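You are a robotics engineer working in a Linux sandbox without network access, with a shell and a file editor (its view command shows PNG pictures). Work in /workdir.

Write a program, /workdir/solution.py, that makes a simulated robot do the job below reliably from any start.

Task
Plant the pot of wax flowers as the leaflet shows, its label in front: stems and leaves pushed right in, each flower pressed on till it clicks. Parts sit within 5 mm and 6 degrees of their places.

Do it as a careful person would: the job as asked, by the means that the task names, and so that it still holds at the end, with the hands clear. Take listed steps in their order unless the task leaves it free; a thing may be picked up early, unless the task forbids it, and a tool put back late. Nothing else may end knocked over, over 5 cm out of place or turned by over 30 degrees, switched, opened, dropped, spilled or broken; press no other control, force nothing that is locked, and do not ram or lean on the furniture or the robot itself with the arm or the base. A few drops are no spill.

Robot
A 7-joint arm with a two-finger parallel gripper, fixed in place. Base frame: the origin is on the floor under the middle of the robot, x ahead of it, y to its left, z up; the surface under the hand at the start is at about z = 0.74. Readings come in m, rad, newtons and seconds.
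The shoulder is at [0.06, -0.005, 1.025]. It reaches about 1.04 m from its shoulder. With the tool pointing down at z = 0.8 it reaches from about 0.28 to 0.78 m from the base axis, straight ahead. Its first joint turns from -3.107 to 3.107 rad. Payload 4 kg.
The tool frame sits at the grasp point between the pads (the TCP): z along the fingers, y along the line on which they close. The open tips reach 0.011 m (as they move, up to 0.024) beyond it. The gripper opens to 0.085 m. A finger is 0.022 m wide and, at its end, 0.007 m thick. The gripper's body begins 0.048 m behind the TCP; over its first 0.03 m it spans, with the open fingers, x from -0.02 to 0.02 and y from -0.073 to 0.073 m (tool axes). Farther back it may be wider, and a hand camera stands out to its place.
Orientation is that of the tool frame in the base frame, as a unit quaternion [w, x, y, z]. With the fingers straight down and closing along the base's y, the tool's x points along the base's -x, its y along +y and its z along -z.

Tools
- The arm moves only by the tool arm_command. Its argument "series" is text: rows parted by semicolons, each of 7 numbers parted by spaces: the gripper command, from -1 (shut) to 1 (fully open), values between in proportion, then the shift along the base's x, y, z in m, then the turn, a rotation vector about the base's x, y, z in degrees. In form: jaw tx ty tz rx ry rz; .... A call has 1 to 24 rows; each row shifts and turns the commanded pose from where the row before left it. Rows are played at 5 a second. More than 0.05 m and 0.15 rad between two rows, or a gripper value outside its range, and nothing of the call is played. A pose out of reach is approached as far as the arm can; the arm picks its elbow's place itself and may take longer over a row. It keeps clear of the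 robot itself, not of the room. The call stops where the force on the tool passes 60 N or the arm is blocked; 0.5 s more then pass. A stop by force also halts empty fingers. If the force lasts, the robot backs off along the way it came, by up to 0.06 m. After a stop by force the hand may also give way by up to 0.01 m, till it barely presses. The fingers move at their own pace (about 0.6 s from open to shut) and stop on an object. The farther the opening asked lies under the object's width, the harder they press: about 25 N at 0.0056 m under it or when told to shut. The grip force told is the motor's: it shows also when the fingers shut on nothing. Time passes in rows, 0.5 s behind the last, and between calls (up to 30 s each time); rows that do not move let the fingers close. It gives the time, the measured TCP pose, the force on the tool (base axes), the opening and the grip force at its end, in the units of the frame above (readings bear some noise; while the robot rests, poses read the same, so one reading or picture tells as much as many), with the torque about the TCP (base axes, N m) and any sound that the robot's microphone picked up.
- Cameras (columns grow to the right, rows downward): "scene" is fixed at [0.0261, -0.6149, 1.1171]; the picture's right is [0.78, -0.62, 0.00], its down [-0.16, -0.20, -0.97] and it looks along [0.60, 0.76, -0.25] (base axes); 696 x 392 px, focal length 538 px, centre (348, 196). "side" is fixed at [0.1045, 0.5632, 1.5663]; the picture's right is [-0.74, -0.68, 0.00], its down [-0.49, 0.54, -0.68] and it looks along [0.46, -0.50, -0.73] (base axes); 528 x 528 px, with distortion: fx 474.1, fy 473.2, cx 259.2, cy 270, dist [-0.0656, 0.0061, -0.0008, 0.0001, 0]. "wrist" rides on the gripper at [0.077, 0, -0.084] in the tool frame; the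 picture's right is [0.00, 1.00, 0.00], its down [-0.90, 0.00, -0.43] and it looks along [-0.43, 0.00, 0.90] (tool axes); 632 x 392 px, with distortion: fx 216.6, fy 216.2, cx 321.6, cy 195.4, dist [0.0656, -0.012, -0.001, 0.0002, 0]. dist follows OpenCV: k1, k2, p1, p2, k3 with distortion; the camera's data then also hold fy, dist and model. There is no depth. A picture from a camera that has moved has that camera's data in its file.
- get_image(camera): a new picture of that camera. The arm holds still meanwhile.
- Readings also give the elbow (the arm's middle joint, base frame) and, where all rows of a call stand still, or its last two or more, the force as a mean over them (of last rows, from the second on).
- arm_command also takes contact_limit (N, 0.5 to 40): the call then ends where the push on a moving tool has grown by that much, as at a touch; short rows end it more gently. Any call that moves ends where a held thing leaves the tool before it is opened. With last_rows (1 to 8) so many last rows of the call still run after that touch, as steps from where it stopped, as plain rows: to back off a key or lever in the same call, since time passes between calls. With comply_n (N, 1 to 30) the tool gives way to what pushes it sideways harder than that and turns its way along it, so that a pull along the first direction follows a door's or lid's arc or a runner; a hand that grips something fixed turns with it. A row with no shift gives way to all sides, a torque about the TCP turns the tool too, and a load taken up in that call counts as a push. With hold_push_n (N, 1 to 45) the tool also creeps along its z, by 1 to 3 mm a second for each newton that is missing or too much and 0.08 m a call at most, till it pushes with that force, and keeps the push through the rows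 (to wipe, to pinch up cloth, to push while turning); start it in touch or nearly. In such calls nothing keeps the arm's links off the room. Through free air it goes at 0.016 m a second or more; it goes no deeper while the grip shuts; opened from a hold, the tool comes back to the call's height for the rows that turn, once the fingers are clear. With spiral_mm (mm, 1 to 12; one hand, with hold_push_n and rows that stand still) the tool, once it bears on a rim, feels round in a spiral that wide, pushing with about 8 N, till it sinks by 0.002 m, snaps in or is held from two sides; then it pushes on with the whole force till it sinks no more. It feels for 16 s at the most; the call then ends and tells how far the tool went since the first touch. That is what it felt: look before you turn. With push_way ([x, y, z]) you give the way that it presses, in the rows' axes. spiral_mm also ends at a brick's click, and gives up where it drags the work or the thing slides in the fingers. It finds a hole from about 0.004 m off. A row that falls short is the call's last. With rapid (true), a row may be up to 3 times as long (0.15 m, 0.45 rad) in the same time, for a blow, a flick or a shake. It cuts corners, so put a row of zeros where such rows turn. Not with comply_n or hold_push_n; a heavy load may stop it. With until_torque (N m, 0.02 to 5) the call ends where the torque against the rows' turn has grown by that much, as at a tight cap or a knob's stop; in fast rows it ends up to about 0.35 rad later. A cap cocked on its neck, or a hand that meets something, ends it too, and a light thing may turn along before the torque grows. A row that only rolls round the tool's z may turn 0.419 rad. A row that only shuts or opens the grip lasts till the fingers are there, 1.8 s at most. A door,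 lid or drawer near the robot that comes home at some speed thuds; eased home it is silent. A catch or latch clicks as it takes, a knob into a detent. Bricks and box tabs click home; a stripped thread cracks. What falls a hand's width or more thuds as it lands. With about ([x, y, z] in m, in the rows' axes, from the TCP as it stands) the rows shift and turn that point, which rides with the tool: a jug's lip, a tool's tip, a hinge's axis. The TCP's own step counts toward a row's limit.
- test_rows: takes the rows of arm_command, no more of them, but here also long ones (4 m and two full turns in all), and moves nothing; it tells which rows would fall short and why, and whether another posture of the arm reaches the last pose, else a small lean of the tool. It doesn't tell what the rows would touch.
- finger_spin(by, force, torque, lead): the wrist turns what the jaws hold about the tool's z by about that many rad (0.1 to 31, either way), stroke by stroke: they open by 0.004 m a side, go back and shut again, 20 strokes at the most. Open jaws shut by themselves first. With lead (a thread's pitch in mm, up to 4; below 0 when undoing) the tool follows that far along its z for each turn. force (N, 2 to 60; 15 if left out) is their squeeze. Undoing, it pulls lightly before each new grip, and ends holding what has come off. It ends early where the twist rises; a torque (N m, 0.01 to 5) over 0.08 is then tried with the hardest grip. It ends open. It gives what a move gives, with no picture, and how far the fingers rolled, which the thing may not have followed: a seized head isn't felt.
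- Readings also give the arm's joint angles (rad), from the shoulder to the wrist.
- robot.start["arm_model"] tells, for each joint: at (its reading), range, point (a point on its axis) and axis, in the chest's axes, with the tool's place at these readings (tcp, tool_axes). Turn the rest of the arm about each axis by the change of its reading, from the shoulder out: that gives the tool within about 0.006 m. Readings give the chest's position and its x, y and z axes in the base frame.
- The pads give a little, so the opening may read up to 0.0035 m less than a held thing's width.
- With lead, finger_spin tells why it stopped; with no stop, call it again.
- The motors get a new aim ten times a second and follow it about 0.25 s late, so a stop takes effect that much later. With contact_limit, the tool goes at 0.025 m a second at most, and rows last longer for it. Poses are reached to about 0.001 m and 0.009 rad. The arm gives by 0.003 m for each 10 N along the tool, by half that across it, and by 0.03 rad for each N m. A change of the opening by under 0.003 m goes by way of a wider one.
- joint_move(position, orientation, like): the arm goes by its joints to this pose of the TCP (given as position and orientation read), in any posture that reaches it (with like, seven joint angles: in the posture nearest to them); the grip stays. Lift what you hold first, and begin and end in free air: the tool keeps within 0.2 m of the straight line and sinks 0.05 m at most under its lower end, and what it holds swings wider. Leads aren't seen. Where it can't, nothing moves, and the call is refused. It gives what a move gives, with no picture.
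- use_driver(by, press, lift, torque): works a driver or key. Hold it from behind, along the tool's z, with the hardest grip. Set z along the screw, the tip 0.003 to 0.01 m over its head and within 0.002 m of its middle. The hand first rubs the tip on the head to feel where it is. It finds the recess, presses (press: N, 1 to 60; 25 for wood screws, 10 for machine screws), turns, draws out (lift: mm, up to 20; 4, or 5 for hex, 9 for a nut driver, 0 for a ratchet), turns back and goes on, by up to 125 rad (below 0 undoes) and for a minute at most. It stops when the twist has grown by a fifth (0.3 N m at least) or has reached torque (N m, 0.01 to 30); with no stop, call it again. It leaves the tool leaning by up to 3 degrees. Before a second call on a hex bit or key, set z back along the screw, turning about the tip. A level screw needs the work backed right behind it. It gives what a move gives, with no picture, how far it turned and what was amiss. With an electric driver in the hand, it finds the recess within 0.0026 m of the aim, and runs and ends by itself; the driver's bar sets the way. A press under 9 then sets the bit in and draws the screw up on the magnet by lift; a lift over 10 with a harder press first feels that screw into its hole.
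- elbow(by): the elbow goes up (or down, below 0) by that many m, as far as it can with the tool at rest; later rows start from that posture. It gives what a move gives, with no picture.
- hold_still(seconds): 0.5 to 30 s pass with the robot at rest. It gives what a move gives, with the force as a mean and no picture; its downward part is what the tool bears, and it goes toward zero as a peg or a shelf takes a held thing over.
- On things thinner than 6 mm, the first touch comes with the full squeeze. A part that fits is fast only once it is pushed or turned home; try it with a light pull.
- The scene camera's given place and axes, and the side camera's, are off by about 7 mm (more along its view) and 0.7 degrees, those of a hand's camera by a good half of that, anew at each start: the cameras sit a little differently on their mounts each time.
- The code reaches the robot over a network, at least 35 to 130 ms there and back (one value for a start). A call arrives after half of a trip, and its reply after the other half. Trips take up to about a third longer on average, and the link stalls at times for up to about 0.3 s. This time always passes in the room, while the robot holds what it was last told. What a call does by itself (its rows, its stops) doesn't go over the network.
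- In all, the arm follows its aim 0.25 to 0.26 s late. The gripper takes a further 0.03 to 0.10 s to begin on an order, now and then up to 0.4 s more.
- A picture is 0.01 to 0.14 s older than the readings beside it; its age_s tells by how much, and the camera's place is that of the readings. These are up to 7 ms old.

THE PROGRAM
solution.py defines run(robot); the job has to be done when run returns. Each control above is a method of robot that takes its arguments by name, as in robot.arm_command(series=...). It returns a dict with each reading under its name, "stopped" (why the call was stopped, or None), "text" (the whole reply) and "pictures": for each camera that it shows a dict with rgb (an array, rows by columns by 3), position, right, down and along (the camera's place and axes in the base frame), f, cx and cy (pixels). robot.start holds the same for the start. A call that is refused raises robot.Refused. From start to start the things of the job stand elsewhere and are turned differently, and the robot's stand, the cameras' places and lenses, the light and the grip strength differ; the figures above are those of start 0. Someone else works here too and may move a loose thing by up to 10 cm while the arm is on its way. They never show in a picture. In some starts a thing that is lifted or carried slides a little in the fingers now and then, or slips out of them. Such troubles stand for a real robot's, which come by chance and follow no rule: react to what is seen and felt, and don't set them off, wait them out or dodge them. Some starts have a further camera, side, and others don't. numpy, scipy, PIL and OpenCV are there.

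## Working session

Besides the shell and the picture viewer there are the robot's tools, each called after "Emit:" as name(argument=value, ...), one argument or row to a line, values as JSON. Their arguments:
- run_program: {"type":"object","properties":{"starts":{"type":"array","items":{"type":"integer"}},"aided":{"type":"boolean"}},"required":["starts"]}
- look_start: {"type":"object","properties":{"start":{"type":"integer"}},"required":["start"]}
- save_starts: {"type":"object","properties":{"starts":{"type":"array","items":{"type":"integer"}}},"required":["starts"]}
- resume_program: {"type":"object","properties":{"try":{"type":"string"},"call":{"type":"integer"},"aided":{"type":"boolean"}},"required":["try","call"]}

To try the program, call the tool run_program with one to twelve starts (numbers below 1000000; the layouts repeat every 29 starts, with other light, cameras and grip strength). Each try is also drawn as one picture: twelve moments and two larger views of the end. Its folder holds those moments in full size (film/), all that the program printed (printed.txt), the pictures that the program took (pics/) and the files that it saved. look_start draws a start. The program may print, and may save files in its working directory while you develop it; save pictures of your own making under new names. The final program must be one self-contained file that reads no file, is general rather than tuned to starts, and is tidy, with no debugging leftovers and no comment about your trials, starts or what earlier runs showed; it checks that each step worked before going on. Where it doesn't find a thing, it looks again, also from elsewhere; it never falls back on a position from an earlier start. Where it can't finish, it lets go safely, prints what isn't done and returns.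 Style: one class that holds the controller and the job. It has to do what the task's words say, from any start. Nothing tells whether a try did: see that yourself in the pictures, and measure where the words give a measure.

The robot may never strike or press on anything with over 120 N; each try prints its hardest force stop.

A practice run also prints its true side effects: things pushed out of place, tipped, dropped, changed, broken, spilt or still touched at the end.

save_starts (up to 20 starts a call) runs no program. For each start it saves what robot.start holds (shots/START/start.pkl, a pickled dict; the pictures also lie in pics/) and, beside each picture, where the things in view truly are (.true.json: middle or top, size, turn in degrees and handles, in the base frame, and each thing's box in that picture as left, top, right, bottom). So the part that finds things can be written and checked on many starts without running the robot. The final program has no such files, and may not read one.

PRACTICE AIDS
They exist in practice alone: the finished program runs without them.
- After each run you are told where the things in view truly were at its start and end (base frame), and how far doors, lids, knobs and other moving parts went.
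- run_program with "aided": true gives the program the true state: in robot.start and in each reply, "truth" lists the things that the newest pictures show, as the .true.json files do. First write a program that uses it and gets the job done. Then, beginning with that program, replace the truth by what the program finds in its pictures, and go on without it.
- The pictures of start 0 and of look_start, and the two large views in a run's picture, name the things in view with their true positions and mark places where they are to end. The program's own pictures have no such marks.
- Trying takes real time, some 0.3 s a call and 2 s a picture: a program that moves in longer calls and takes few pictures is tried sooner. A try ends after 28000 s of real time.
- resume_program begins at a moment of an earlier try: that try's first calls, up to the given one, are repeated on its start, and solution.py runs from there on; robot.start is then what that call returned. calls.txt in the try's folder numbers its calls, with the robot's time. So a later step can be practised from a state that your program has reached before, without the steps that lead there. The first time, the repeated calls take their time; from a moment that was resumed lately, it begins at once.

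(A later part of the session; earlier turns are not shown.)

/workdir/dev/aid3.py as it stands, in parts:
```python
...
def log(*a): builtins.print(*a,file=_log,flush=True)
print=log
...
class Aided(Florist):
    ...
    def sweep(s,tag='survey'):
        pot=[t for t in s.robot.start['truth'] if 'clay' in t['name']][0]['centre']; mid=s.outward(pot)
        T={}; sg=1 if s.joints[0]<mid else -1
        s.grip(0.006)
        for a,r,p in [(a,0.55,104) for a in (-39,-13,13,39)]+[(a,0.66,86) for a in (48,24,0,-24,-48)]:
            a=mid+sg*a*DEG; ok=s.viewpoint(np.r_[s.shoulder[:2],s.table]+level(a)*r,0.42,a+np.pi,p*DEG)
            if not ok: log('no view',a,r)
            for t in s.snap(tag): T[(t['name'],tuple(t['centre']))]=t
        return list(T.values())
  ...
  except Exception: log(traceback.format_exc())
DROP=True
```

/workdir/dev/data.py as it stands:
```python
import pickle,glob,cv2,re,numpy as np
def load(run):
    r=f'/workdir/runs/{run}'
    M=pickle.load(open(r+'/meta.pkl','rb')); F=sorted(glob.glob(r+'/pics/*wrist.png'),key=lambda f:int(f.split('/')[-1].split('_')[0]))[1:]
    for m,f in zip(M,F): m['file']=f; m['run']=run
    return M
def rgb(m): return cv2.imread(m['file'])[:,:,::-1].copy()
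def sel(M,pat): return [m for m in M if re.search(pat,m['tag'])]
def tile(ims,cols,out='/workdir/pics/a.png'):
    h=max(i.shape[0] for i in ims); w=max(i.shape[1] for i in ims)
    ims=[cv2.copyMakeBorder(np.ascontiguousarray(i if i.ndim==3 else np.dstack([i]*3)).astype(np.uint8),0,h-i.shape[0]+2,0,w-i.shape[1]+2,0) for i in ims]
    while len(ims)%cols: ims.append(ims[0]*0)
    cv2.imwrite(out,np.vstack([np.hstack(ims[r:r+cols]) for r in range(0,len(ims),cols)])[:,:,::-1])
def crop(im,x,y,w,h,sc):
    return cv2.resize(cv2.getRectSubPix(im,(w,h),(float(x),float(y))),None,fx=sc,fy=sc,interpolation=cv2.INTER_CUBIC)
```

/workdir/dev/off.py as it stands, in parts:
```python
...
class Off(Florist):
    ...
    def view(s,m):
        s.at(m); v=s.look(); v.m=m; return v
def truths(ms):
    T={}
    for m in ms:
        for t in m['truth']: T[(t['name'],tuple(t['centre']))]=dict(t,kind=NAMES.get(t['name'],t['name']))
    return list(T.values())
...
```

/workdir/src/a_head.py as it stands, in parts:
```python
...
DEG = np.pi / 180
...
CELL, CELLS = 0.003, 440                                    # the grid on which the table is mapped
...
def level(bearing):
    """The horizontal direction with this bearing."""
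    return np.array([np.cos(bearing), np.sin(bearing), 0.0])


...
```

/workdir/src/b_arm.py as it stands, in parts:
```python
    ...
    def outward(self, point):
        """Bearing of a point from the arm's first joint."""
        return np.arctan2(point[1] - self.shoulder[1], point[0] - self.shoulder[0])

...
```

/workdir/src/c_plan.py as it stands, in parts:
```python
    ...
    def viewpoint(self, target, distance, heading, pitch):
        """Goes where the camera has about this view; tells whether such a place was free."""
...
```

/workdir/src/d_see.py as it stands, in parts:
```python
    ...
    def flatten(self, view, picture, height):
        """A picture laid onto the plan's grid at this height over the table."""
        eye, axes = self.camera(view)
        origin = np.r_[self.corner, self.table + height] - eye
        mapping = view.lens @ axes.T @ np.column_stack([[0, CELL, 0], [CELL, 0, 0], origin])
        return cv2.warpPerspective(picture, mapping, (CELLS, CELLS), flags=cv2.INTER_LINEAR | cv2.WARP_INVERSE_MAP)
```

View /workdir/pics/a.png

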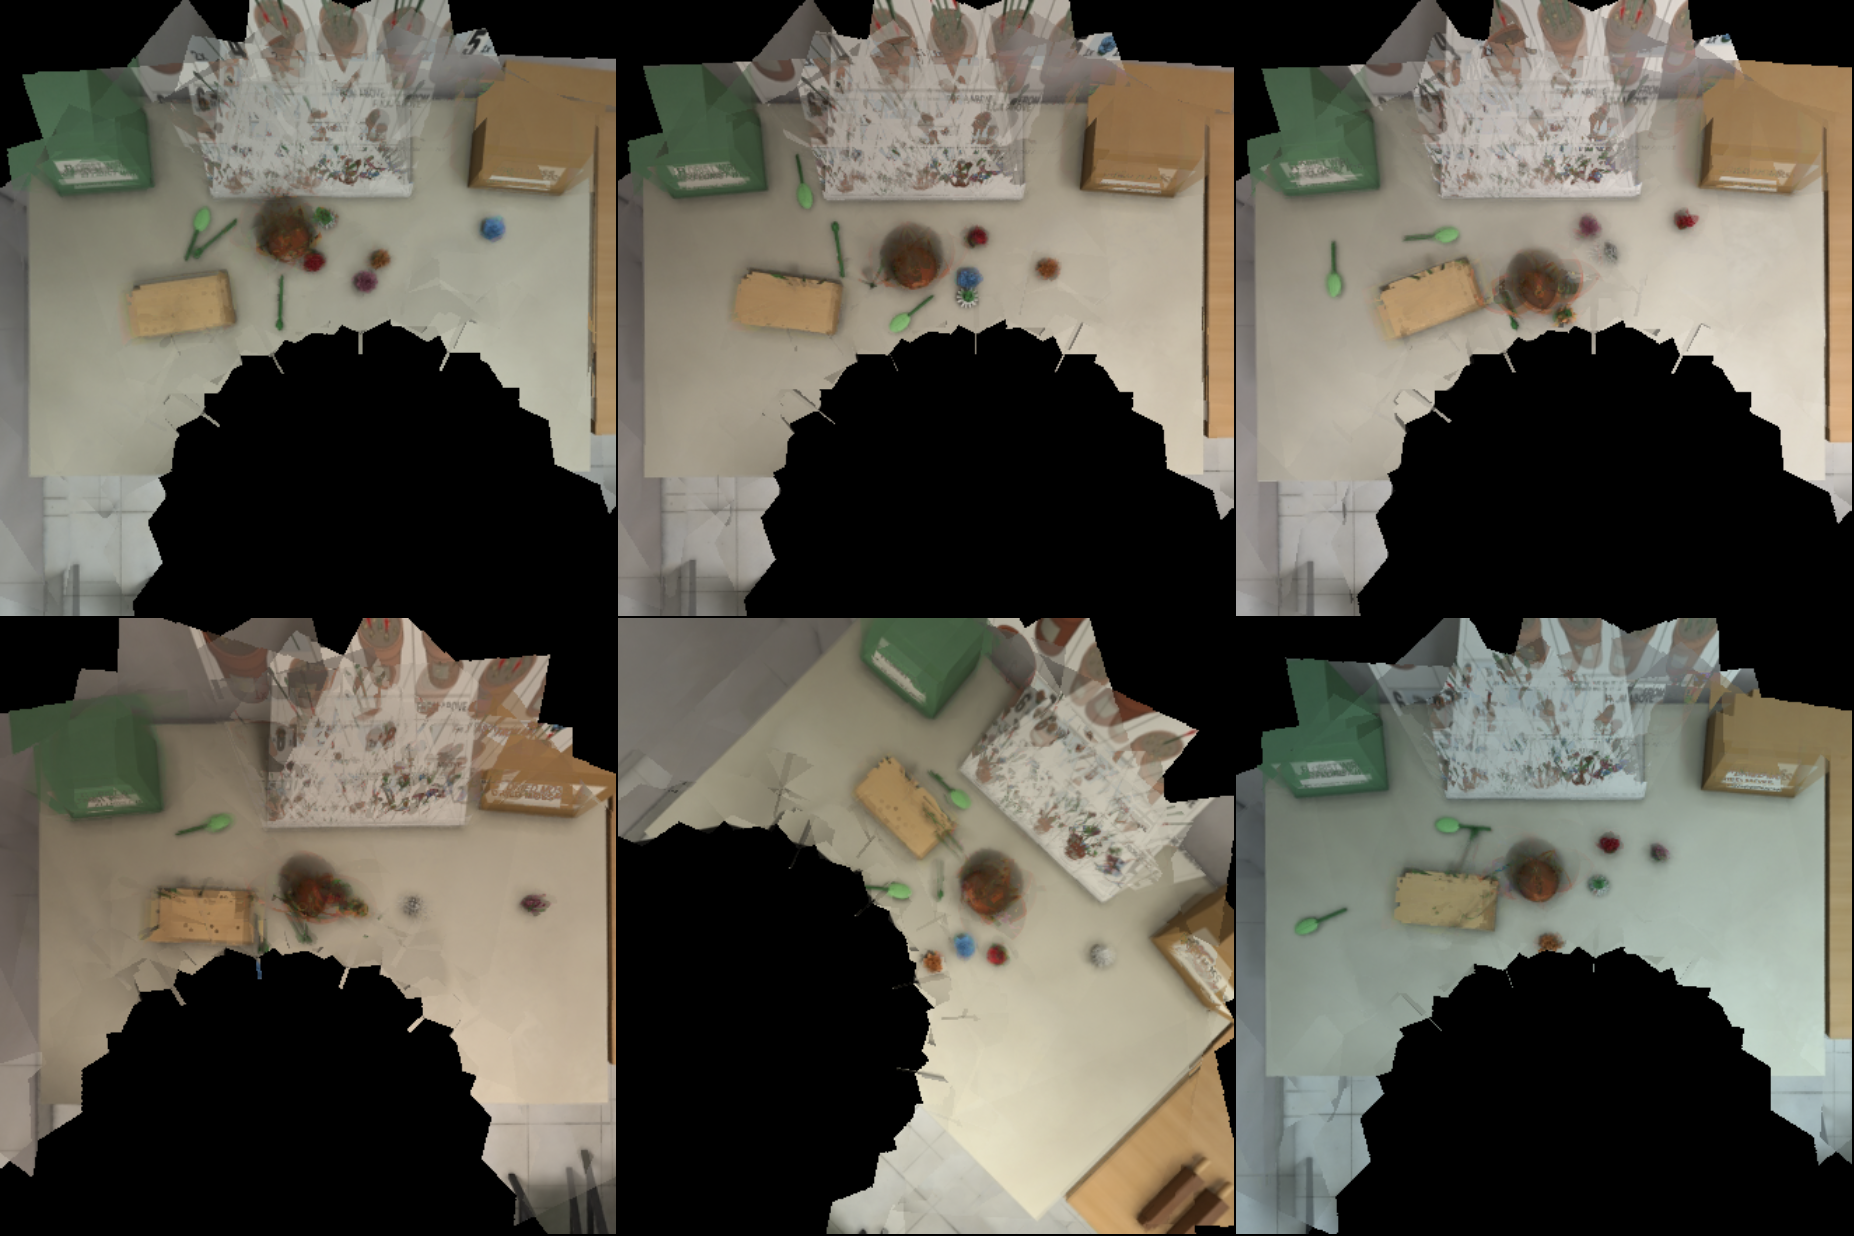

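```bash
cd /workdir; cat > /tmp/v.py <<'E'
import json,glob,numpy as np,pickle
rows=[]
for i in range(29):
    T={}
    for f in glob.glob(f'shots/{i}/pics/*.true.json'):
        d=json.load(open(f)); d=d if isinstance(d,list) else d.get('things',d)
        for t in d: T[(t['name'],tuple(t.get('centre',t.get('top',[0,0,0]))))]=t
    st=pickle.load(open(f'shots/{i}/start.pkl','rb')); p=st['pictures']['scene']; e=np.array(p['position']); a=np.array(p['along']); aim=e+a*(0.74-e[2])/a[2]
    sh=np.array(st['arm_model']['point'][0][:2])+st['chest position'][:2]
    P=np.array([k[1][:2] for k in T if any(w in k[0] for w in('head','stem','pick','clay'))])-sh; pot=np.array([k[1][:2] for k in T if 'clay' in k[0]][0])-sh
    az=np.degrees(np.arctan2(P[:,1],P[:,0])); pz=np.degrees(np.arctan2(pot[1],pot[0])); r=np.hypot(*P.T); tz=np.degrees(np.arctan2(st['position'][1]-sh[1],st['position'][0]-sh[0]))
    print(i,len(P),'r %.2f-%.2f'%(r.min(),r.max()),'pot %.0f r %.2f'%(pz,np.hypot(*pot)),'rel %.0f %.0f'%(az.min()-pz,az.max()-pz),'aim %.0f'%(np.degrees(np.arctan2(aim[1]-sh[1],aim[0]-sh[0]))-pz),'tcp %.0f'%(tz-pz))
E
python3 /tmp/v.py
python3 - <<'E'
s=open('/workdir/dev/aid3.py').read()
old=s[s.index("        for a,r,p in [(a,0.55,104)"):s.index("            if not ok: log('no view'")]
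new='''        for a,r,h,p in [(a,0.66,0,80) for a in (-42,-14,14,42)]+[(a,0.55,180,104) for a in (39,13,-13,-39)]+[(a,0.66,180,86) for a in (-42,-14,14,42)]:
            a=mid+sg*a*DEG; ok=s.viewpoint(np.r_[s.shoulder[:2],s.table]+level(a)*r,0.42,a+h*DEG,p*DEG)
'''
s=s.replace(old,new).replace('DROP=True','DROP=False')
open('/workdir/dev/aid4.py','w').write(s)
E
cat src/a_head.py src/b_arm.py src/c_plan.py src/e_job.py dev/aid4.py > solution.py
```

```text
0 13 r 0.40-0.76 pot 17 r 0.54 rel -37 17 aim 14 tcp -41
1 14 r 0.34-0.72 pot 20 r 0.46 rel -37 24 aim 27 tcp 31
2 14 r 0.43-0.73 pot 14 r 0.63 rel -37 28 aim -26 tcp -6
3 14 r 0.31-0.72 pot 3 r 0.56 rel -30 35 aim 17 tcp 28
4 14 r 0.43-0.71 pot -9 r 0.55 rel -38 37 aim -15 tcp 49
5 13 r 0.37-0.84 pot 13 r 0.58 rel -38 28 aim -46 tcp -26
6 14 r 0.41-0.77 pot -12 r 0.54 rel -24 31 aim -28 tcp 53
7 14 r 0.47-0.78 pot 12 r 0.52 rel -39 31 aim -16 tcp -5
8 14 r 0.38-0.75 pot -7 r 0.54 rel -42 29 aim 12 tcp 15
9 14 r 0.48-0.84 pot -19 r 0.62 rel -31 31 aim 23 tcp 32
10 13 r 0.46-0.78 pot 11 r 0.66 rel -42 29 aim -22 tcp -36
11 13 r 0.41-0.74 pot 1 r 0.59 rel -35 26 aim -20 tcp -1
12 14 r 0.40-0.74 pot 15 r 0.56 rel -46 30 aim 18 tcp 18
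13 13 r 0.40-0.83 pot 22 r 0.62 rel -45 23 aim -38 tcp 50
14 13 r 0.43-0.77 pot -13 r 0.58 rel -34 38 aim 30 tcp -27
15 13 r 0.43-0.74 pot 11 r 0.55 rel -37 21 aim 29 tcp -41
16 14 r 0.28-0.71 pot 15 r 0.59 rel -53 24 aim 12 tcp 33
17 14 r 0.41-0.74 pot 12 r 0.58 rel -45 30 aim 5 tcp 4
18 14 r 0.48-0.88 pot -18 r 0.61 rel -31 32 aim 15 tcp 43
19 14 r 0.33-0.69 pot 7 r 0.55 rel -34 27 aim -31 tcp 36
20 14 r 0.46-0.71 pot 4 r 0.57 rel -46 23 aim 9 tcp 42
21 13 r 0.44-0.72 pot 6 r 0.55 rel -37 32 aim -13 tcp -9
22 14 r 0.38-0.82 pot 22 r 0.54 rel -43 21 aim 21 tcp 34
23 14 r 0.37-0.72 pot 1 r 0.58 rel -33 30 aim -24 tcp 26
24 13 r 0.44-0.84 pot -62 r 0.63 rel -30 28 aim -20 tcp -46
25 14 r 0.35-0.74 pot -4 r 0.55 rel -30 29 aim -33 tcp -9
26 14 r 0.46-0.77 pot 7 r 0.59 rel -32 33 aim -24 tcp 19
27 14 r 0.34-0.74 pot 4 r 0.55 rel -36 32 aim -17 tcp 13
28 13 r 0.35-0.81 pot 10 r 0.63 rel -33 30 aim 10 tcp -38
```

```bash
cd /workdir; sed -i 's/(a,0.66,0,80)/(a,0.6,0,87)/' dev/aid4.py; cat src/a_head.py src/b_arm.py src/c_plan.py src/e_job.py dev/aid4.py > solution.py
```

```text
(no output)
```

Emit:
run_program(
  starts=[3,4,5,9,12,13,15,16,18,19,22,28],
  aided=true,
)

```text
start 3: the program ran to its end; ended at 50 s after 40 calls; force stops 0; side effects: none; picture: runs/026_start3/film.png
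truly, at the start (base frame, m): clay flower pot middle [0.622, 0.03, 0.777], turned -100.0 degrees; short stem middle [0.582, 0.345, 0.789], turned -90.0 degrees; short stem middle [0.582, 0.295, 0.789], turned -90.0 degrees; medium stem middle [0.638, 0.37, 0.806], turned -90.0 degrees; medium stem middle [0.638, 0.32, 0.806], turned -90.0 degrees; long stem middle [0.64, 0.421, 0.824], turned -90.0 degrees; leaf pick middle [0.706, 0.248, 0.745], turned 150.0 degrees; leaf pick middle [0.478, 0.326, 0.745], turned 155.0 degrees; pink peony head middle [0.622, -0.151, 0.755], turned -119.0 degrees; blue blossom head middle [0.751, -0.169, 0.752], turned -106.0 degrees; orange succulent head middle [0.338, -0.142, 0.755], turned 102.0 degrees; white daisy head middle [0.709, 0.193, 0.75], turned -44.0 degrees; red rose head middle [0.661, -0.258, 0.759], turned -166.0 degrees; stem holder middle [0.61, 0.345, 0.756], turned -90.0 degrees
truly, at the end (base frame, m): clay flower pot middle [0.622, 0.03, 0.777], turned -100.0 degrees; short stem middle [0.582, 0.345, 0.789], turned -90.0 degrees; short stem middle [0.582, 0.295, 0.789], turned -90.0 degrees; medium stem middle [0.638, 0.37, 0.806], turned -90.0 degrees; medium stem middle [0.638, 0.32, 0.806], turned -90.0 degrees; long stem middle [0.64, 0.421, 0.824], turned -90.0 degrees; leaf pick middle [0.706, 0.248, 0.745], turned 150.0 degrees; leaf pick middle [0.478, 0.326, 0.745], turned 155.0 degrees; pink peony head middle [0.622, -0.151, 0.755], turned -119.0 degrees; blue blossom head middle [0.751, -0.169, 0.752], turned -106.0 degrees; orange succulent head middle [0.338, -0.142, 0.755], turned 102.0 degrees; white daisy head middle [0.709, 0.193, 0.75], turned -44.0 degrees; red rose head middle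 [0.661, -0.258, 0.759], turned -166.0 degrees; flower pot leaflet middle [0.869, 0.11, 0.873], turned -90.0 degrees; stem holder middle [0.61, 0.345, 0.756], turned -90.0 degrees; dried moss pack middle [0.86, -0.33, 0.785], turned -95.0 degrees

start 4: the program ran to its end; ended at 52 s after 38 calls; force stops 0; side effects: none; picture: runs/026_start4/film.png
truly, at the start (base frame, m): clay flower pot middle [0.6, -0.09, 0.777], turned -90.0 degrees; short stem middle [0.531, 0.177, 0.789], turned -75.0 degrees; short stem middle [0.544, 0.129, 0.789], turned -75.0 degrees; medium stem middle [0.578, 0.216, 0.806], turned -75.0 degrees; medium stem middle [0.591, 0.168, 0.806], turned -75.0 degrees; long stem middle [0.567, 0.265, 0.824], turned -75.0 degrees; leaf pick middle [0.481, -0.1, 0.745], turned 15.0 degrees; leaf pick middle [0.726, 0.172, 0.745], turned -77.0 degrees; pink peony head middle [0.545, -0.521, 0.755], turned 90.0 degrees; blue blossom head middle [0.7, -0.04, 0.752], turned -6.0 degrees; orange succulent head middle [0.572, -0.408, 0.755], turned -15.0 degrees; white daisy head middle [0.588, -0.267, 0.75], turned 61.0 degrees; red rose head middle [0.686, -0.29, 0.759], turned 22.0 degrees; stem holder middle [0.558, 0.185, 0.756], turned -75.0 degrees
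truly, at the end (base frame, m): clay flower pot middle [0.6, -0.09, 0.777], turned -90.0 degrees; short stem middle [0.531, 0.177, 0.789], turned -75.0 degrees; short stem middle [0.544, 0.129, 0.789], turned -75.0 degrees; medium stem middle [0.578, 0.216, 0.806], turned -75.0 degrees; medium stem middle [0.591, 0.168, 0.806], turned -75.0 degrees; long stem middle [0.567, 0.265, 0.824], turned -75.0 degrees; leaf pick middle [0.481, -0.1, 0.745], turned 15.0 degrees; leaf pick middle [0.726, 0.172, 0.745], turned -77.0 degrees; pink peony head middle [0.545, -0.521, 0.755], turned 90.0 degrees; blue blossom head middle [0.7, -0.04, 0.752], turned -6.0 degrees; orange succulent head middle [0.572, -0.408, 0.755], turned -15.0 degrees; white daisy head middle [0.588, -0.267, 0.75], turned 61.0 degrees; red rose head middle [0.686, -0.29, 0.759], turned 22.0 degrees; flower pot leaflet middle [0.867, -0.145, 0.873], turned -90.0 degrees; stem holder middle [0.558, 0.185, 0.756], turned -75.0 degrees

start 5: the program ran to its end; ended at 50 s after 36 calls; force stops 0; side effects: none; picture: runs/026_start5/film.png
truly, at the start (base frame, m): clay flower pot middle [0.624, 0.128, 0.777], turned -68.0 degrees; short stem middle [0.523, 0.395, 0.789], turned -98.0 degrees; short stem middle [0.517, 0.345, 0.789], turned -98.0 degrees; medium stem middle [0.582, 0.412, 0.806], turned -98.0 degrees; medium stem middle [0.575, 0.362, 0.806], turned -98.0 degrees; long stem middle [0.591, 0.462, 0.824], turned -98.0 degrees; leaf pick middle [0.432, 0.21, 0.745], turned -140.0 degrees; leaf pick middle [0.813, 0.368, 0.745], turned -79.0 degrees; pink peony head middle [0.395, -0.15, 0.755], turned -179.0 degrees; blue blossom head middle [0.578,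 -0.241, 0.752], turned 120.0 degrees; orange succulent head middle [0.623, -0.153, 0.755], turned 94.0 degrees; white daisy head middle [0.56, -0.038, 0.75], turned 24.0 degrees; red rose head middle [0.694, -0.06, 0.759], turned 131.0 degrees
truly, at the end (base frame, m): clay flower pot middle [0.624, 0.128, 0.777], turned -68.0 degrees; short stem middle [0.523, 0.395, 0.789], turned -98.0 degrees; short stem middle [0.517, 0.345, 0.789], turned -98.0 degrees; medium stem middle [0.582, 0.412, 0.806], turned -98.0 degrees; medium stem middle [0.575, 0.362, 0.806], turned -98.0 degrees; long stem middle [0.591, 0.462, 0.824], turned -98.0 degrees; leaf pick middle [0.432, 0.21, 0.745], turned -140.0 degrees; leaf pick middle [0.813, 0.368, 0.745], turned -79.0 degrees; pink peony head middle [0.395, -0.15, 0.755], turned -179.0 degrees; blue blossom head middle [0.578, -0.241, 0.752], turned 120.0 degrees; orange succulent head middle [0.623, -0.153, 0.755], turned 94.0 degrees; white daisy head middle [0.56, -0.038, 0.75], turned 24.0 degrees; red rose head middle [0.694, -0.06, 0.759], turned 131.0 degrees; flower pot leaflet middle [0.869, 0.11, 0.873], turned -90.0 degrees; stem holder middle [0.551, 0.391, 0.756], turned -98.0 degrees

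start 9: the program ran to its end; ended at 50 s after 38 calls; force stops 0; side effects: none; picture: runs/026_start9/film.png
truly, at the start (base frame, m): clay flower pot middle [0.649, -0.207, 0.777], turned -7.0 degrees; short stem middle [0.547, 0.016, 0.789], turned -73.0 degrees; short stem middle [0.562, -0.032, 0.789], turned -73.0 degrees; medium stem middle [0.593, 0.057, 0.806], turned -73.0 degrees; medium stem middle [0.608, 0.009, 0.806], turned -73.0 degrees; long stem middle [0.58, 0.106, 0.824], turned -73.0 degrees; leaf pick middle [0.732, -0.05, 0.745], turned 13.0 degrees; leaf pick middle [0.547, -0.159, 0.745], turned -4.0 degrees; pink peony head middle [0.773, -0.45, 0.755], turned -80.0 degrees; blue blossom head middle [0.454, -0.283, 0.752], turned -122.0 degrees; orange succulent head middle [0.595, -0.405, 0.755], turned -138.0 degrees; white daisy head middle [0.737, -0.349, 0.75], turned 81.0 degrees; red rose head middle [0.436, -0.458, 0.759], turned -126.0 degrees; stem holder middle [0.574, 0.024, 0.756], turned -73.0 degrees
truly, at the end (base frame, m): clay flower pot middle [0.649, -0.207, 0.777], turned -7.0 degrees; short stem middle [0.547, 0.016, 0.789], turned -73.0 degrees; short stem middle [0.562, -0.032, 0.789], turned -73.0 degrees; medium stem middle [0.593, 0.057, 0.806], turned -73.0 degrees; medium stem middle [0.608, 0.009, 0.806], turned -73.0 degrees; long stem middle [0.58, 0.106, 0.824], turned -73.0 degrees; leaf pick middle [0.732, -0.05, 0.745], turned 13.0 degrees; leaf pick middle [0.547, -0.159, 0.745], turned -4.0 degrees; pink peony head middle [0.773, -0.45, 0.755], turned -80.0 degrees; blue blossom head middle [0.454, -0.283, 0.752], turned -122.0 degrees; orange succulent head middle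 [0.595, -0.405, 0.755], turned -138.0 degrees; white daisy head middle [0.737, -0.349, 0.75], turned 81.0 degrees; red rose head middle [0.436, -0.458, 0.759], turned -126.0 degrees; flower pot leaflet middle [0.919, -0.24, 0.873], turned -90.0 degrees; stem holder middle [0.574, 0.024, 0.756], turned -73.0 degrees

start 12: the program ran to its end; ended at 52 s after 40 calls; force stops 0; side effects: none; picture: runs/026_start12/film.png
truly, at the start (base frame, m): clay flower pot middle [0.596, 0.144, 0.777], turned -178.0 degrees; short stem middle [0.582, 0.345, 0.789], turned -90.0 degrees; short stem middle [0.582, 0.295, 0.789], turned -90.0 degrees; medium stem middle [0.638, 0.37, 0.806], turned -90.0 degrees; medium stem middle [0.638, 0.32, 0.806], turned -90.0 degrees; long stem middle [0.64, 0.421, 0.824], turned -90.0 degrees; leaf pick middle [0.431, 0.324, 0.745], turned -173.0 degrees; leaf pick middle [0.582, 0.524, 0.745], turned 57.0 degrees; pink peony head middle [0.66, 0.005, 0.755], turned 18.0 degrees; blue blossom head middle [0.706, 0.13, 0.752], turned 76.0 degrees; orange succulent head middle [0.446, 0.096, 0.755], turned 167.0 degrees; white daisy head middle [0.434, -0.225, 0.75], turned -125.0 degrees; red rose head middle [0.713, -0.115, 0.759], turned 33.0 degrees; stem holder middle [0.61, 0.345, 0.756], turned -90.0 degrees
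truly, at the end (base frame, m): clay flower pot middle [0.596, 0.144, 0.777], turned -178.0 degrees; short stem middle [0.582, 0.345, 0.789], turned -90.0 degrees; short stem middle [0.582, 0.295, 0.789], turned -90.0 degrees; medium stem middle [0.638, 0.37, 0.806], turned -90.0 degrees; medium stem middle [0.638, 0.32, 0.806], turned -90.0 degrees; long stem middle [0.64, 0.421, 0.824], turned -90.0 degrees; leaf pick middle [0.431, 0.324, 0.745], turned -173.0 degrees; leaf pick middle [0.582, 0.524, 0.745], turned 57.0 degrees; pink peony head middle [0.66, 0.005, 0.755], turned 18.0 degrees; blue blossom head middle [0.706, 0.13, 0.752], turned 76.0 degrees; orange succulent head middle [0.446, 0.096, 0.755], turned 167.0 degrees; white daisy head middle [0.434, -0.225, 0.75], turned -125.0 degrees; red rose head middle [0.713, -0.115, 0.759], turned 33.0 degrees; stem holder middle [0.61, 0.345, 0.756], turned -90.0 degrees; flower pot leaflet middle [0.869, 0.11, 0.873], turned -90.0 degrees

start 13: the program ran to its end; ended at 49 s after 38 calls; force stops 0; side effects: none; picture: runs/026_start13/film.png
truly, at the start (base frame, m): clay flower pot middle [0.63, 0.233, 0.777], turned 10.0 degrees; short stem middle [0.493, 0.425, 0.789], turned -92.0 degrees; short stem middle [0.491, 0.375, 0.789], turned -92.0 degrees; medium stem middle [0.549, 0.448, 0.806], turned -92.0 degrees; medium stem middle [0.548, 0.398, 0.806], turned -92.0 degrees; long stem middle [0.553, 0.498, 0.824], turned -92.0 degrees; leaf pick middle [0.666, 0.374, 0.745], turned -72.0 degrees; leaf pick middle [0.699, 0.526, 0.745], turned -20.0 degrees; pink peony head middle [0.431, -0.155, 0.755], turned -136.0 degrees; blue blossom head middle [0.56,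 0.049, 0.752], turned 160.0 degrees; orange succulent head middle [0.664, -0.019, 0.755], turned 59.0 degrees; white daisy head middle [0.451, 0.207, 0.75], turned -7.0 degrees; red rose head middle [0.575, -0.095, 0.759], turned -45.0 degrees
truly, at the end (base frame, m): clay flower pot middle [0.63, 0.233, 0.777], turned 10.0 degrees; short stem middle [0.493, 0.425, 0.789], turned -92.0 degrees; short stem middle [0.491, 0.375, 0.789], turned -92.0 degrees; medium stem middle [0.549, 0.448, 0.806], turned -92.0 degrees; medium stem middle [0.548, 0.398, 0.806], turned -92.0 degrees; long stem middle [0.553, 0.498, 0.824], turned -92.0 degrees; leaf pick middle [0.666, 0.374, 0.745], turned -72.0 degrees; leaf pick middle [0.699, 0.526, 0.745], turned -20.0 degrees; pink peony head middle [0.431, -0.155, 0.755], turned -136.0 degrees; blue blossom head middle [0.56, 0.049, 0.752], turned 160.0 degrees; orange succulent head middle [0.664, -0.019, 0.755], turned 59.0 degrees; white daisy head middle [0.451, 0.207, 0.75], turned -7.0 degrees; red rose head middle [0.575, -0.095, 0.759], turned -45.0 degrees; flower pot leaflet middle [0.869, 0.21, 0.873], turned -90.0 degrees; stem holder middle [0.521, 0.424, 0.756], turned -92.0 degrees

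start 15: the program ran to its end; ended at 48 s after 37 calls; force stops 0; side effects: none; picture: runs/026_start15/film.png
truly, at the start (base frame, m): clay flower pot middle [0.599, 0.103, 0.777], turned -79.0 degrees; short stem middle [0.606, 0.34, 0.789], turned -121.0 degrees; short stem middle [0.58, 0.297, 0.789], turned -121.0 degrees; medium stem middle [0.667, 0.333, 0.806], turned -121.0 degrees; medium stem middle [0.641, 0.29, 0.806], turned -121.0 degrees; long stem middle [0.694, 0.376, 0.824], turned -121.0 degrees; leaf pick middle [0.64, 0.154, 0.745], turned -130.0 degrees; leaf pick middle [0.485, 0.043, 0.745], turned -171.0 degrees; pink peony head middle [0.475, -0.13, 0.755], turned 173.0 degrees; blue blossom head middle [0.592, -0.139, 0.752], turned 49.0 degrees; orange succulent head middle [0.645, -0.287, 0.755], turned 9.0 degrees; white daisy head middle [0.622, -0.015, 0.75], turned 33.0 degrees; red rose head middle [0.675, -0.156, 0.759], turned -115.0 degrees
truly, at the end (base frame, m): clay flower pot middle [0.599, 0.103, 0.777], turned -79.0 degrees; short stem middle [0.606, 0.34, 0.789], turned -121.0 degrees; short stem middle [0.58, 0.297, 0.789], turned -121.0 degrees; medium stem middle [0.667, 0.333, 0.806], turned -121.0 degrees; medium stem middle [0.641, 0.29, 0.806], turned -121.0 degrees; long stem middle [0.694, 0.376, 0.824], turned -121.0 degrees; leaf pick middle [0.64, 0.154, 0.745], turned -130.0 degrees; leaf pick middle [0.485, 0.043, 0.745], turned -171.0 degrees; pink peony head middle [0.475, -0.13, 0.755], turned 173.0 degrees; blue blossom head middle [0.592, -0.139, 0.752], turned 49.0 degrees; orange succulent head middle [0.645, -0.287, 0.755], turned 9.0 degrees; white daisy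 head middle [0.622, -0.015, 0.75], turned 33.0 degrees; red rose head middle [0.675, -0.156, 0.759], turned -115.0 degrees; stem holder middle [0.63, 0.326, 0.756], turned -121.0 degrees; flower pot leaflet middle [0.865, 0.05, 0.873], turned -91.0 degrees

start 16: the program ran to its end; ended at 48 s after 38 calls; force stops 0; side effects: none; picture: runs/026_start16/film.png
truly, at the start (base frame, m): clay flower pot middle [0.625, 0.154, 0.777], turned 14.0 degrees; short stem middle [0.534, 0.389, 0.789], turned -106.0 degrees; short stem middle [0.52, 0.341, 0.789], turned -106.0 degrees; medium stem middle [0.594, 0.398, 0.806], turned -106.0 degrees; medium stem middle [0.581, 0.349, 0.806], turned -106.0 degrees; long stem middle [0.61, 0.446, 0.824], turned -106.0 degrees; leaf pick middle [0.592, -0.057, 0.745], turned -57.0 degrees; leaf pick middle [0.485, 0.184, 0.745], turned -134.0 degrees; pink peony head middle [0.462, 0.037, 0.755], turned -113.0 degrees; blue blossom head middle [0.441, -0.295, 0.752], turned -39.0 degrees; orange succulent head middle [0.344, -0.01, 0.755], turned 125.0 degrees; white daisy head middle [0.717, -0.092, 0.75], turned -85.0 degrees; red rose head middle [0.565, -0.189, 0.759], turned 30.0 degrees; stem holder middle [0.56, 0.381, 0.756], turned -106.0 degrees
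truly, at the end (base frame, m): clay flower pot middle [0.625, 0.154, 0.777], turned 14.0 degrees; short stem middle [0.534, 0.389, 0.789], turned -106.0 degrees; short stem middle [0.52, 0.341, 0.789], turned -106.0 degrees; medium stem middle [0.594, 0.398, 0.806], turned -106.0 degrees; medium stem middle [0.581, 0.349, 0.806], turned -106.0 degrees; long stem middle [0.61, 0.446, 0.824], turned -106.0 degrees; leaf pick middle [0.592, -0.057, 0.745], turned -57.0 degrees; leaf pick middle [0.485, 0.184, 0.745], turned -134.0 degrees; pink peony head middle [0.462, 0.037, 0.755], turned -113.0 degrees; blue blossom head middle [0.441, -0.295, 0.752], turned -39.0 degrees; orange succulent head middle [0.344, -0.01, 0.755], turned 125.0 degrees; white daisy head middle [0.717, -0.092, 0.75], turned -85.0 degrees; red rose head middle [0.565, -0.189, 0.759], turned 30.0 degrees; flower pot leaflet middle [0.869, 0.11, 0.873], turned -90.0 degrees; stem holder middle [0.56, 0.381, 0.756], turned -106.0 degrees

start 18: the program ran to its end; ended at 53 s after 38 calls; force stops 0; side effects: none; picture: runs/026_start18/film.png
truly, at the start (base frame, m): clay flower pot middle [0.643, -0.188, 0.777], turned -178.0 degrees; short stem middle [0.632, -0.005, 0.789], turned -90.0 degrees; short stem middle [0.632, -0.055, 0.789], turned -90.0 degrees; medium stem middle [0.688, 0.02, 0.806], turned -90.0 degrees; medium stem middle [0.688, -0.03, 0.806], turned -90.0 degrees; long stem middle [0.69, 0.071, 0.824], turned -90.0 degrees; leaf pick middle [0.632, 0.145, 0.745], turned -85.0 degrees; leaf pick middle [0.528, -0.097, 0.745], turned 177.0 degrees; pink peony head middle [0.511, -0.31, 0.755], turned -33.0 degrees; blue blossom head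 middle [0.533, -0.425, 0.752], turned -50.0 degrees; orange succulent head middle [0.698, -0.611, 0.755], turned -74.0 degrees; white daisy head middle [0.515, -0.526, 0.75], turned -86.0 degrees; red rose head middle [0.639, -0.312, 0.759], turned -84.0 degrees; stem holder middle [0.66, -0.005, 0.756], turned -90.0 degrees
truly, at the end (base frame, m): clay flower pot middle [0.643, -0.188, 0.777], turned -178.0 degrees; short stem middle [0.632, -0.005, 0.789], turned -90.0 degrees; short stem middle [0.632, -0.055, 0.789], turned -90.0 degrees; medium stem middle [0.688, 0.02, 0.806], turned -90.0 degrees; medium stem middle [0.688, -0.03, 0.806], turned -90.0 degrees; long stem middle [0.69, 0.071, 0.824], turned -90.0 degrees; leaf pick middle [0.632, 0.145, 0.745], turned -85.0 degrees; leaf pick middle [0.528, -0.097, 0.745], turned 177.0 degrees; pink peony head middle [0.511, -0.31, 0.755], turned -33.0 degrees; blue blossom head middle [0.533, -0.425, 0.752], turned -50.0 degrees; orange succulent head middle [0.698, -0.611, 0.755], turned -74.0 degrees; white daisy head middle [0.515, -0.526, 0.75], turned -86.0 degrees; red rose head middle [0.639, -0.312, 0.759], turned -84.0 degrees; flower pot leaflet middle [0.858, -0.24, 0.873], turned -86.0 degrees; stem holder middle [0.66, -0.005, 0.756], turned -90.0 degrees

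start 19: the program ran to its end; ended at 55 s after 40 calls; force stops 0; side effects: none; picture: runs/026_start19/film.png
truly, at the start (base frame, m): clay flower pot middle [0.608, 0.069, 0.777], turned 87.0 degrees; short stem middle [0.558, 0.265, 0.789], turned -71.0 degrees; short stem middle [0.574, 0.217, 0.789], turned -71.0 degrees; medium stem middle [0.604, 0.306, 0.806], turned -71.0 degrees; medium stem middle [0.619, 0.259, 0.806], turned -71.0 degrees; long stem middle [0.589, 0.355, 0.824], turned -71.0 degrees; leaf pick middle [0.73, 0.169, 0.745], turned 20.0 degrees; leaf pick middle [0.408, 0.148, 0.745], turned 23.0 degrees; pink peony head middle [0.66, -0.199, 0.755], turned 170.0 degrees; blue blossom head middle [0.473, -0.069, 0.752], turned 31.0 degrees; orange succulent head middle [0.386, -0.056, 0.755], turned 4.0 degrees; white daisy head middle [0.578, -0.055, 0.75], turned 9.0 degrees; red rose head middle [0.612, -0.279, 0.759], turned 114.0 degrees; stem holder middle [0.585, 0.274, 0.756], turned -71.0 degrees
truly, at the end (base frame, m): clay flower pot middle [0.608, 0.069, 0.777], turned 87.0 degrees; short stem middle [0.558, 0.265, 0.789], turned -71.0 degrees; short stem middle [0.574, 0.217, 0.789], turned -71.0 degrees; medium stem middle [0.604, 0.306, 0.806], turned -71.0 degrees; medium stem middle [0.619, 0.259, 0.806], turned -71.0 degrees; long stem middle [0.589, 0.355, 0.824], turned -71.0 degrees; leaf pick middle [0.73, 0.169, 0.745], turned 20.0 degrees; leaf pick middle [0.408, 0.148, 0.745], turned 23.0 degrees; pink peony head middle [0.66, -0.199, 0.755], turned 170.0 degrees; blue blossom head middle [0.473, -0.069, 0.752], turned 31.0 degrees; orange succulent head middle [0.386,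 -0.056, 0.755], turned 4.0 degrees; white daisy head middle [0.578, -0.055, 0.75], turned 9.0 degrees; red rose head middle [0.612, -0.279, 0.759], turned 114.0 degrees; stem holder middle [0.585, 0.274, 0.756], turned -71.0 degrees; flower pot leaflet middle [0.869, 0.06, 0.873], turned -90.0 degrees

start 22: the program ran to its end; ended at 52 s after 39 calls; force stops 0; side effects: none; picture: runs/026_start22/film.png
truly, at the start (base frame, m): clay flower pot middle [0.565, 0.202, 0.777], turned -171.0 degrees; short stem middle [0.543, 0.392, 0.789], turned -91.0 degrees; short stem middle [0.542, 0.342, 0.789], turned -91.0 degrees; medium stem middle [0.6, 0.416, 0.806], turned -91.0 degrees; medium stem middle [0.599, 0.366, 0.806], turned -91.0 degrees; long stem middle [0.598, 0.465, 0.824], turned -91.0 degrees; leaf pick middle [0.665, 0.477, 0.745], turned 143.0 degrees; leaf pick middle [0.663, 0.561, 0.745], turned 57.0 degrees; pink peony head middle [0.593, -0.125, 0.755], turned -148.0 degrees; blue blossom head middle [0.57, 0.043, 0.752], turned 9.0 degrees; orange succulent head middle [0.441, 0.008, 0.755], turned -120.0 degrees; white daisy head middle [0.663, 0.038, 0.75], turned 89.0 degrees; red rose head middle [0.51, -0.172, 0.759], turned -86.0 degrees; stem holder middle [0.571, 0.391, 0.756], turned -91.0 degrees
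truly, at the end (base frame, m): clay flower pot middle [0.565, 0.202, 0.777], turned -171.0 degrees; short stem middle [0.543, 0.392, 0.789], turned -91.0 degrees; short stem middle [0.542, 0.342, 0.789], turned -91.0 degrees; medium stem middle [0.6, 0.416, 0.806], turned -91.0 degrees; medium stem middle [0.599, 0.366, 0.806], turned -91.0 degrees; long stem middle [0.598, 0.465, 0.824], turned -91.0 degrees; leaf pick middle [0.665, 0.477, 0.745], turned 143.0 degrees; leaf pick middle [0.663, 0.561, 0.745], turned 57.0 degrees; pink peony head middle [0.593, -0.125, 0.755], turned -148.0 degrees; blue blossom head middle [0.57, 0.043, 0.752], turned 9.0 degrees; orange succulent head middle [0.441, 0.008, 0.755], turned -120.0 degrees; white daisy head middle [0.663, 0.038, 0.75], turned 89.0 degrees; red rose head middle [0.51, -0.172, 0.759], turned -86.0 degrees; stem holder middle [0.571, 0.391, 0.756], turned -91.0 degrees; flower pot leaflet middle [0.826, 0.253, 0.873], turned -84.0 degrees

start 28: the program ran to its end; ended at 50 s after 38 calls; force stops 0; side effects: none; picture: runs/026_start28/film.png
truly, at the start (base frame, m): clay flower pot middle [0.68, 0.104, 0.777], turned -179.0 degrees; short stem middle [0.503, 0.289, 0.789], turned -86.0 degrees; short stem middle [0.506, 0.239, 0.789], turned -86.0 degrees; medium stem middle [0.557, 0.317, 0.806], turned -86.0 degrees; medium stem middle [0.56, 0.268, 0.806], turned -86.0 degrees; long stem middle [0.556, 0.368, 0.824], turned -86.0 degrees; leaf pick middle [0.43, 0.309, 0.745], turned 159.0 degrees; leaf pick middle [0.697, 0.504, 0.745], turned -126.0 degrees; pink peony head middle [0.527, 0.002, 0.755], turned -104.0 degrees; blue blossom head middle [0.5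, 0.132, 0.752], turned -19.0 degrees; orange succulent head middle [0.615, -0.238, 0.755], turned -109.0 degrees; white daisy head middle [0.404, -0.037, 0.75], turned 113.0 degrees; red rose head middle [0.803, -0.149, 0.759], turned -97.0 degrees
truly, at the end (base frame, m): clay flower pot middle [0.68, 0.104, 0.777], turned -179.0 degrees; short stem middle [0.503, 0.289, 0.789], turned -86.0 degrees; short stem middle [0.506, 0.239, 0.789], turned -86.0 degrees; medium stem middle [0.557, 0.317, 0.806], turned -86.0 degrees; medium stem middle [0.56, 0.268, 0.806], turned -86.0 degrees; long stem middle [0.556, 0.368, 0.824], turned -86.0 degrees; leaf pick middle [0.43, 0.309, 0.745], turned 159.0 degrees; leaf pick middle [0.697, 0.504, 0.745], turned -126.0 degrees; pink peony head middle [0.527, 0.002, 0.755], turned -104.0 degrees; blue blossom head middle [0.5, 0.132, 0.752], turned -19.0 degrees; orange succulent head middle [0.615, -0.238, 0.755], turned -109.0 degrees; white daisy head middle [0.404, -0.037, 0.75], turned 113.0 degrees; red rose head middle [0.803, -0.149, 0.759], turned -97.0 degrees; flower pot leaflet middle [0.865, 0.15, 0.873], turned -94.0 degrees; stem holder middle [0.531, 0.291, 0.756], turned -86.0 degrees
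```

```bash
cd /workdir; cat >> dev/off.py <<'E'
R26=['026_start%d'%i for i in (3,4,5,9,12,13,15,16,18,19,22,28)]
E
cat > /tmp/v.py <<'E'
exec(open('dev/off.py').read())
ims=[]
for r in R26[:8:2]:
    M=load(r); S=sel(M,'^survey'); s=Off(); V=[s.view(m) for m in S]
    pot=[t for t in truths(S) if 'clay' in t['name']][0]['centre']; mid=s.outward(pot)
    s.corner=(s.shoulder+level(mid)*0.5)[:2]-CELL*CELLS/2
    P=np.array([s.flatten(v,v.rgb,0) for v in V]); W=np.array([s.flatten(v,v.free.astype(np.float32),0) for v in V])>0.99
    G=np.mgrid[:CELLS,:CELLS].transpose(1,2,0)*CELL+s.corner; core=np.linalg.norm(G-(s.shoulder+level(mid)*0.48)[:2],axis=2)<0.22
    w=np.median(P[W&core],0); print(r,w)
    L=np.log(P/w+0.03); u=L[...,0]-L[...,1]; v=L[...,2]-L[...,1]; 
    d=np.hypot(u,v); d[~W]=9; k=d.argmin(0)[None]
    P[~W]=np.nan; im=np.nan_to_num(np.nanmedian(P,0))
    f=lambda a:cv2.resize(a[::-1,::-1].clip(0,255).astype(np.float32),None,fx=1.07,fy=1.07)
    u[~W]=np.nan; v[~W]=np.nan
    ims+=[f(im),f(np.nan_to_num(128+np.nanmedian(u,0)*600)),f(np.nan_to_num(128+np.nanmedian(v,0)*600)),f(d.min(0)*2000)]
tile(ims,4)
E
python3 -W ignore /tmp/v.py 2>&1 | head -30
```

```text
026_start3 [176.8975 164.1621 141.4731]
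026_start5 [139.5018 133.6465 116.4725]
026_start12 [142.1438 135.6402 118.2197]
026_start15 [161.5945 151.5314 127.9656]
```

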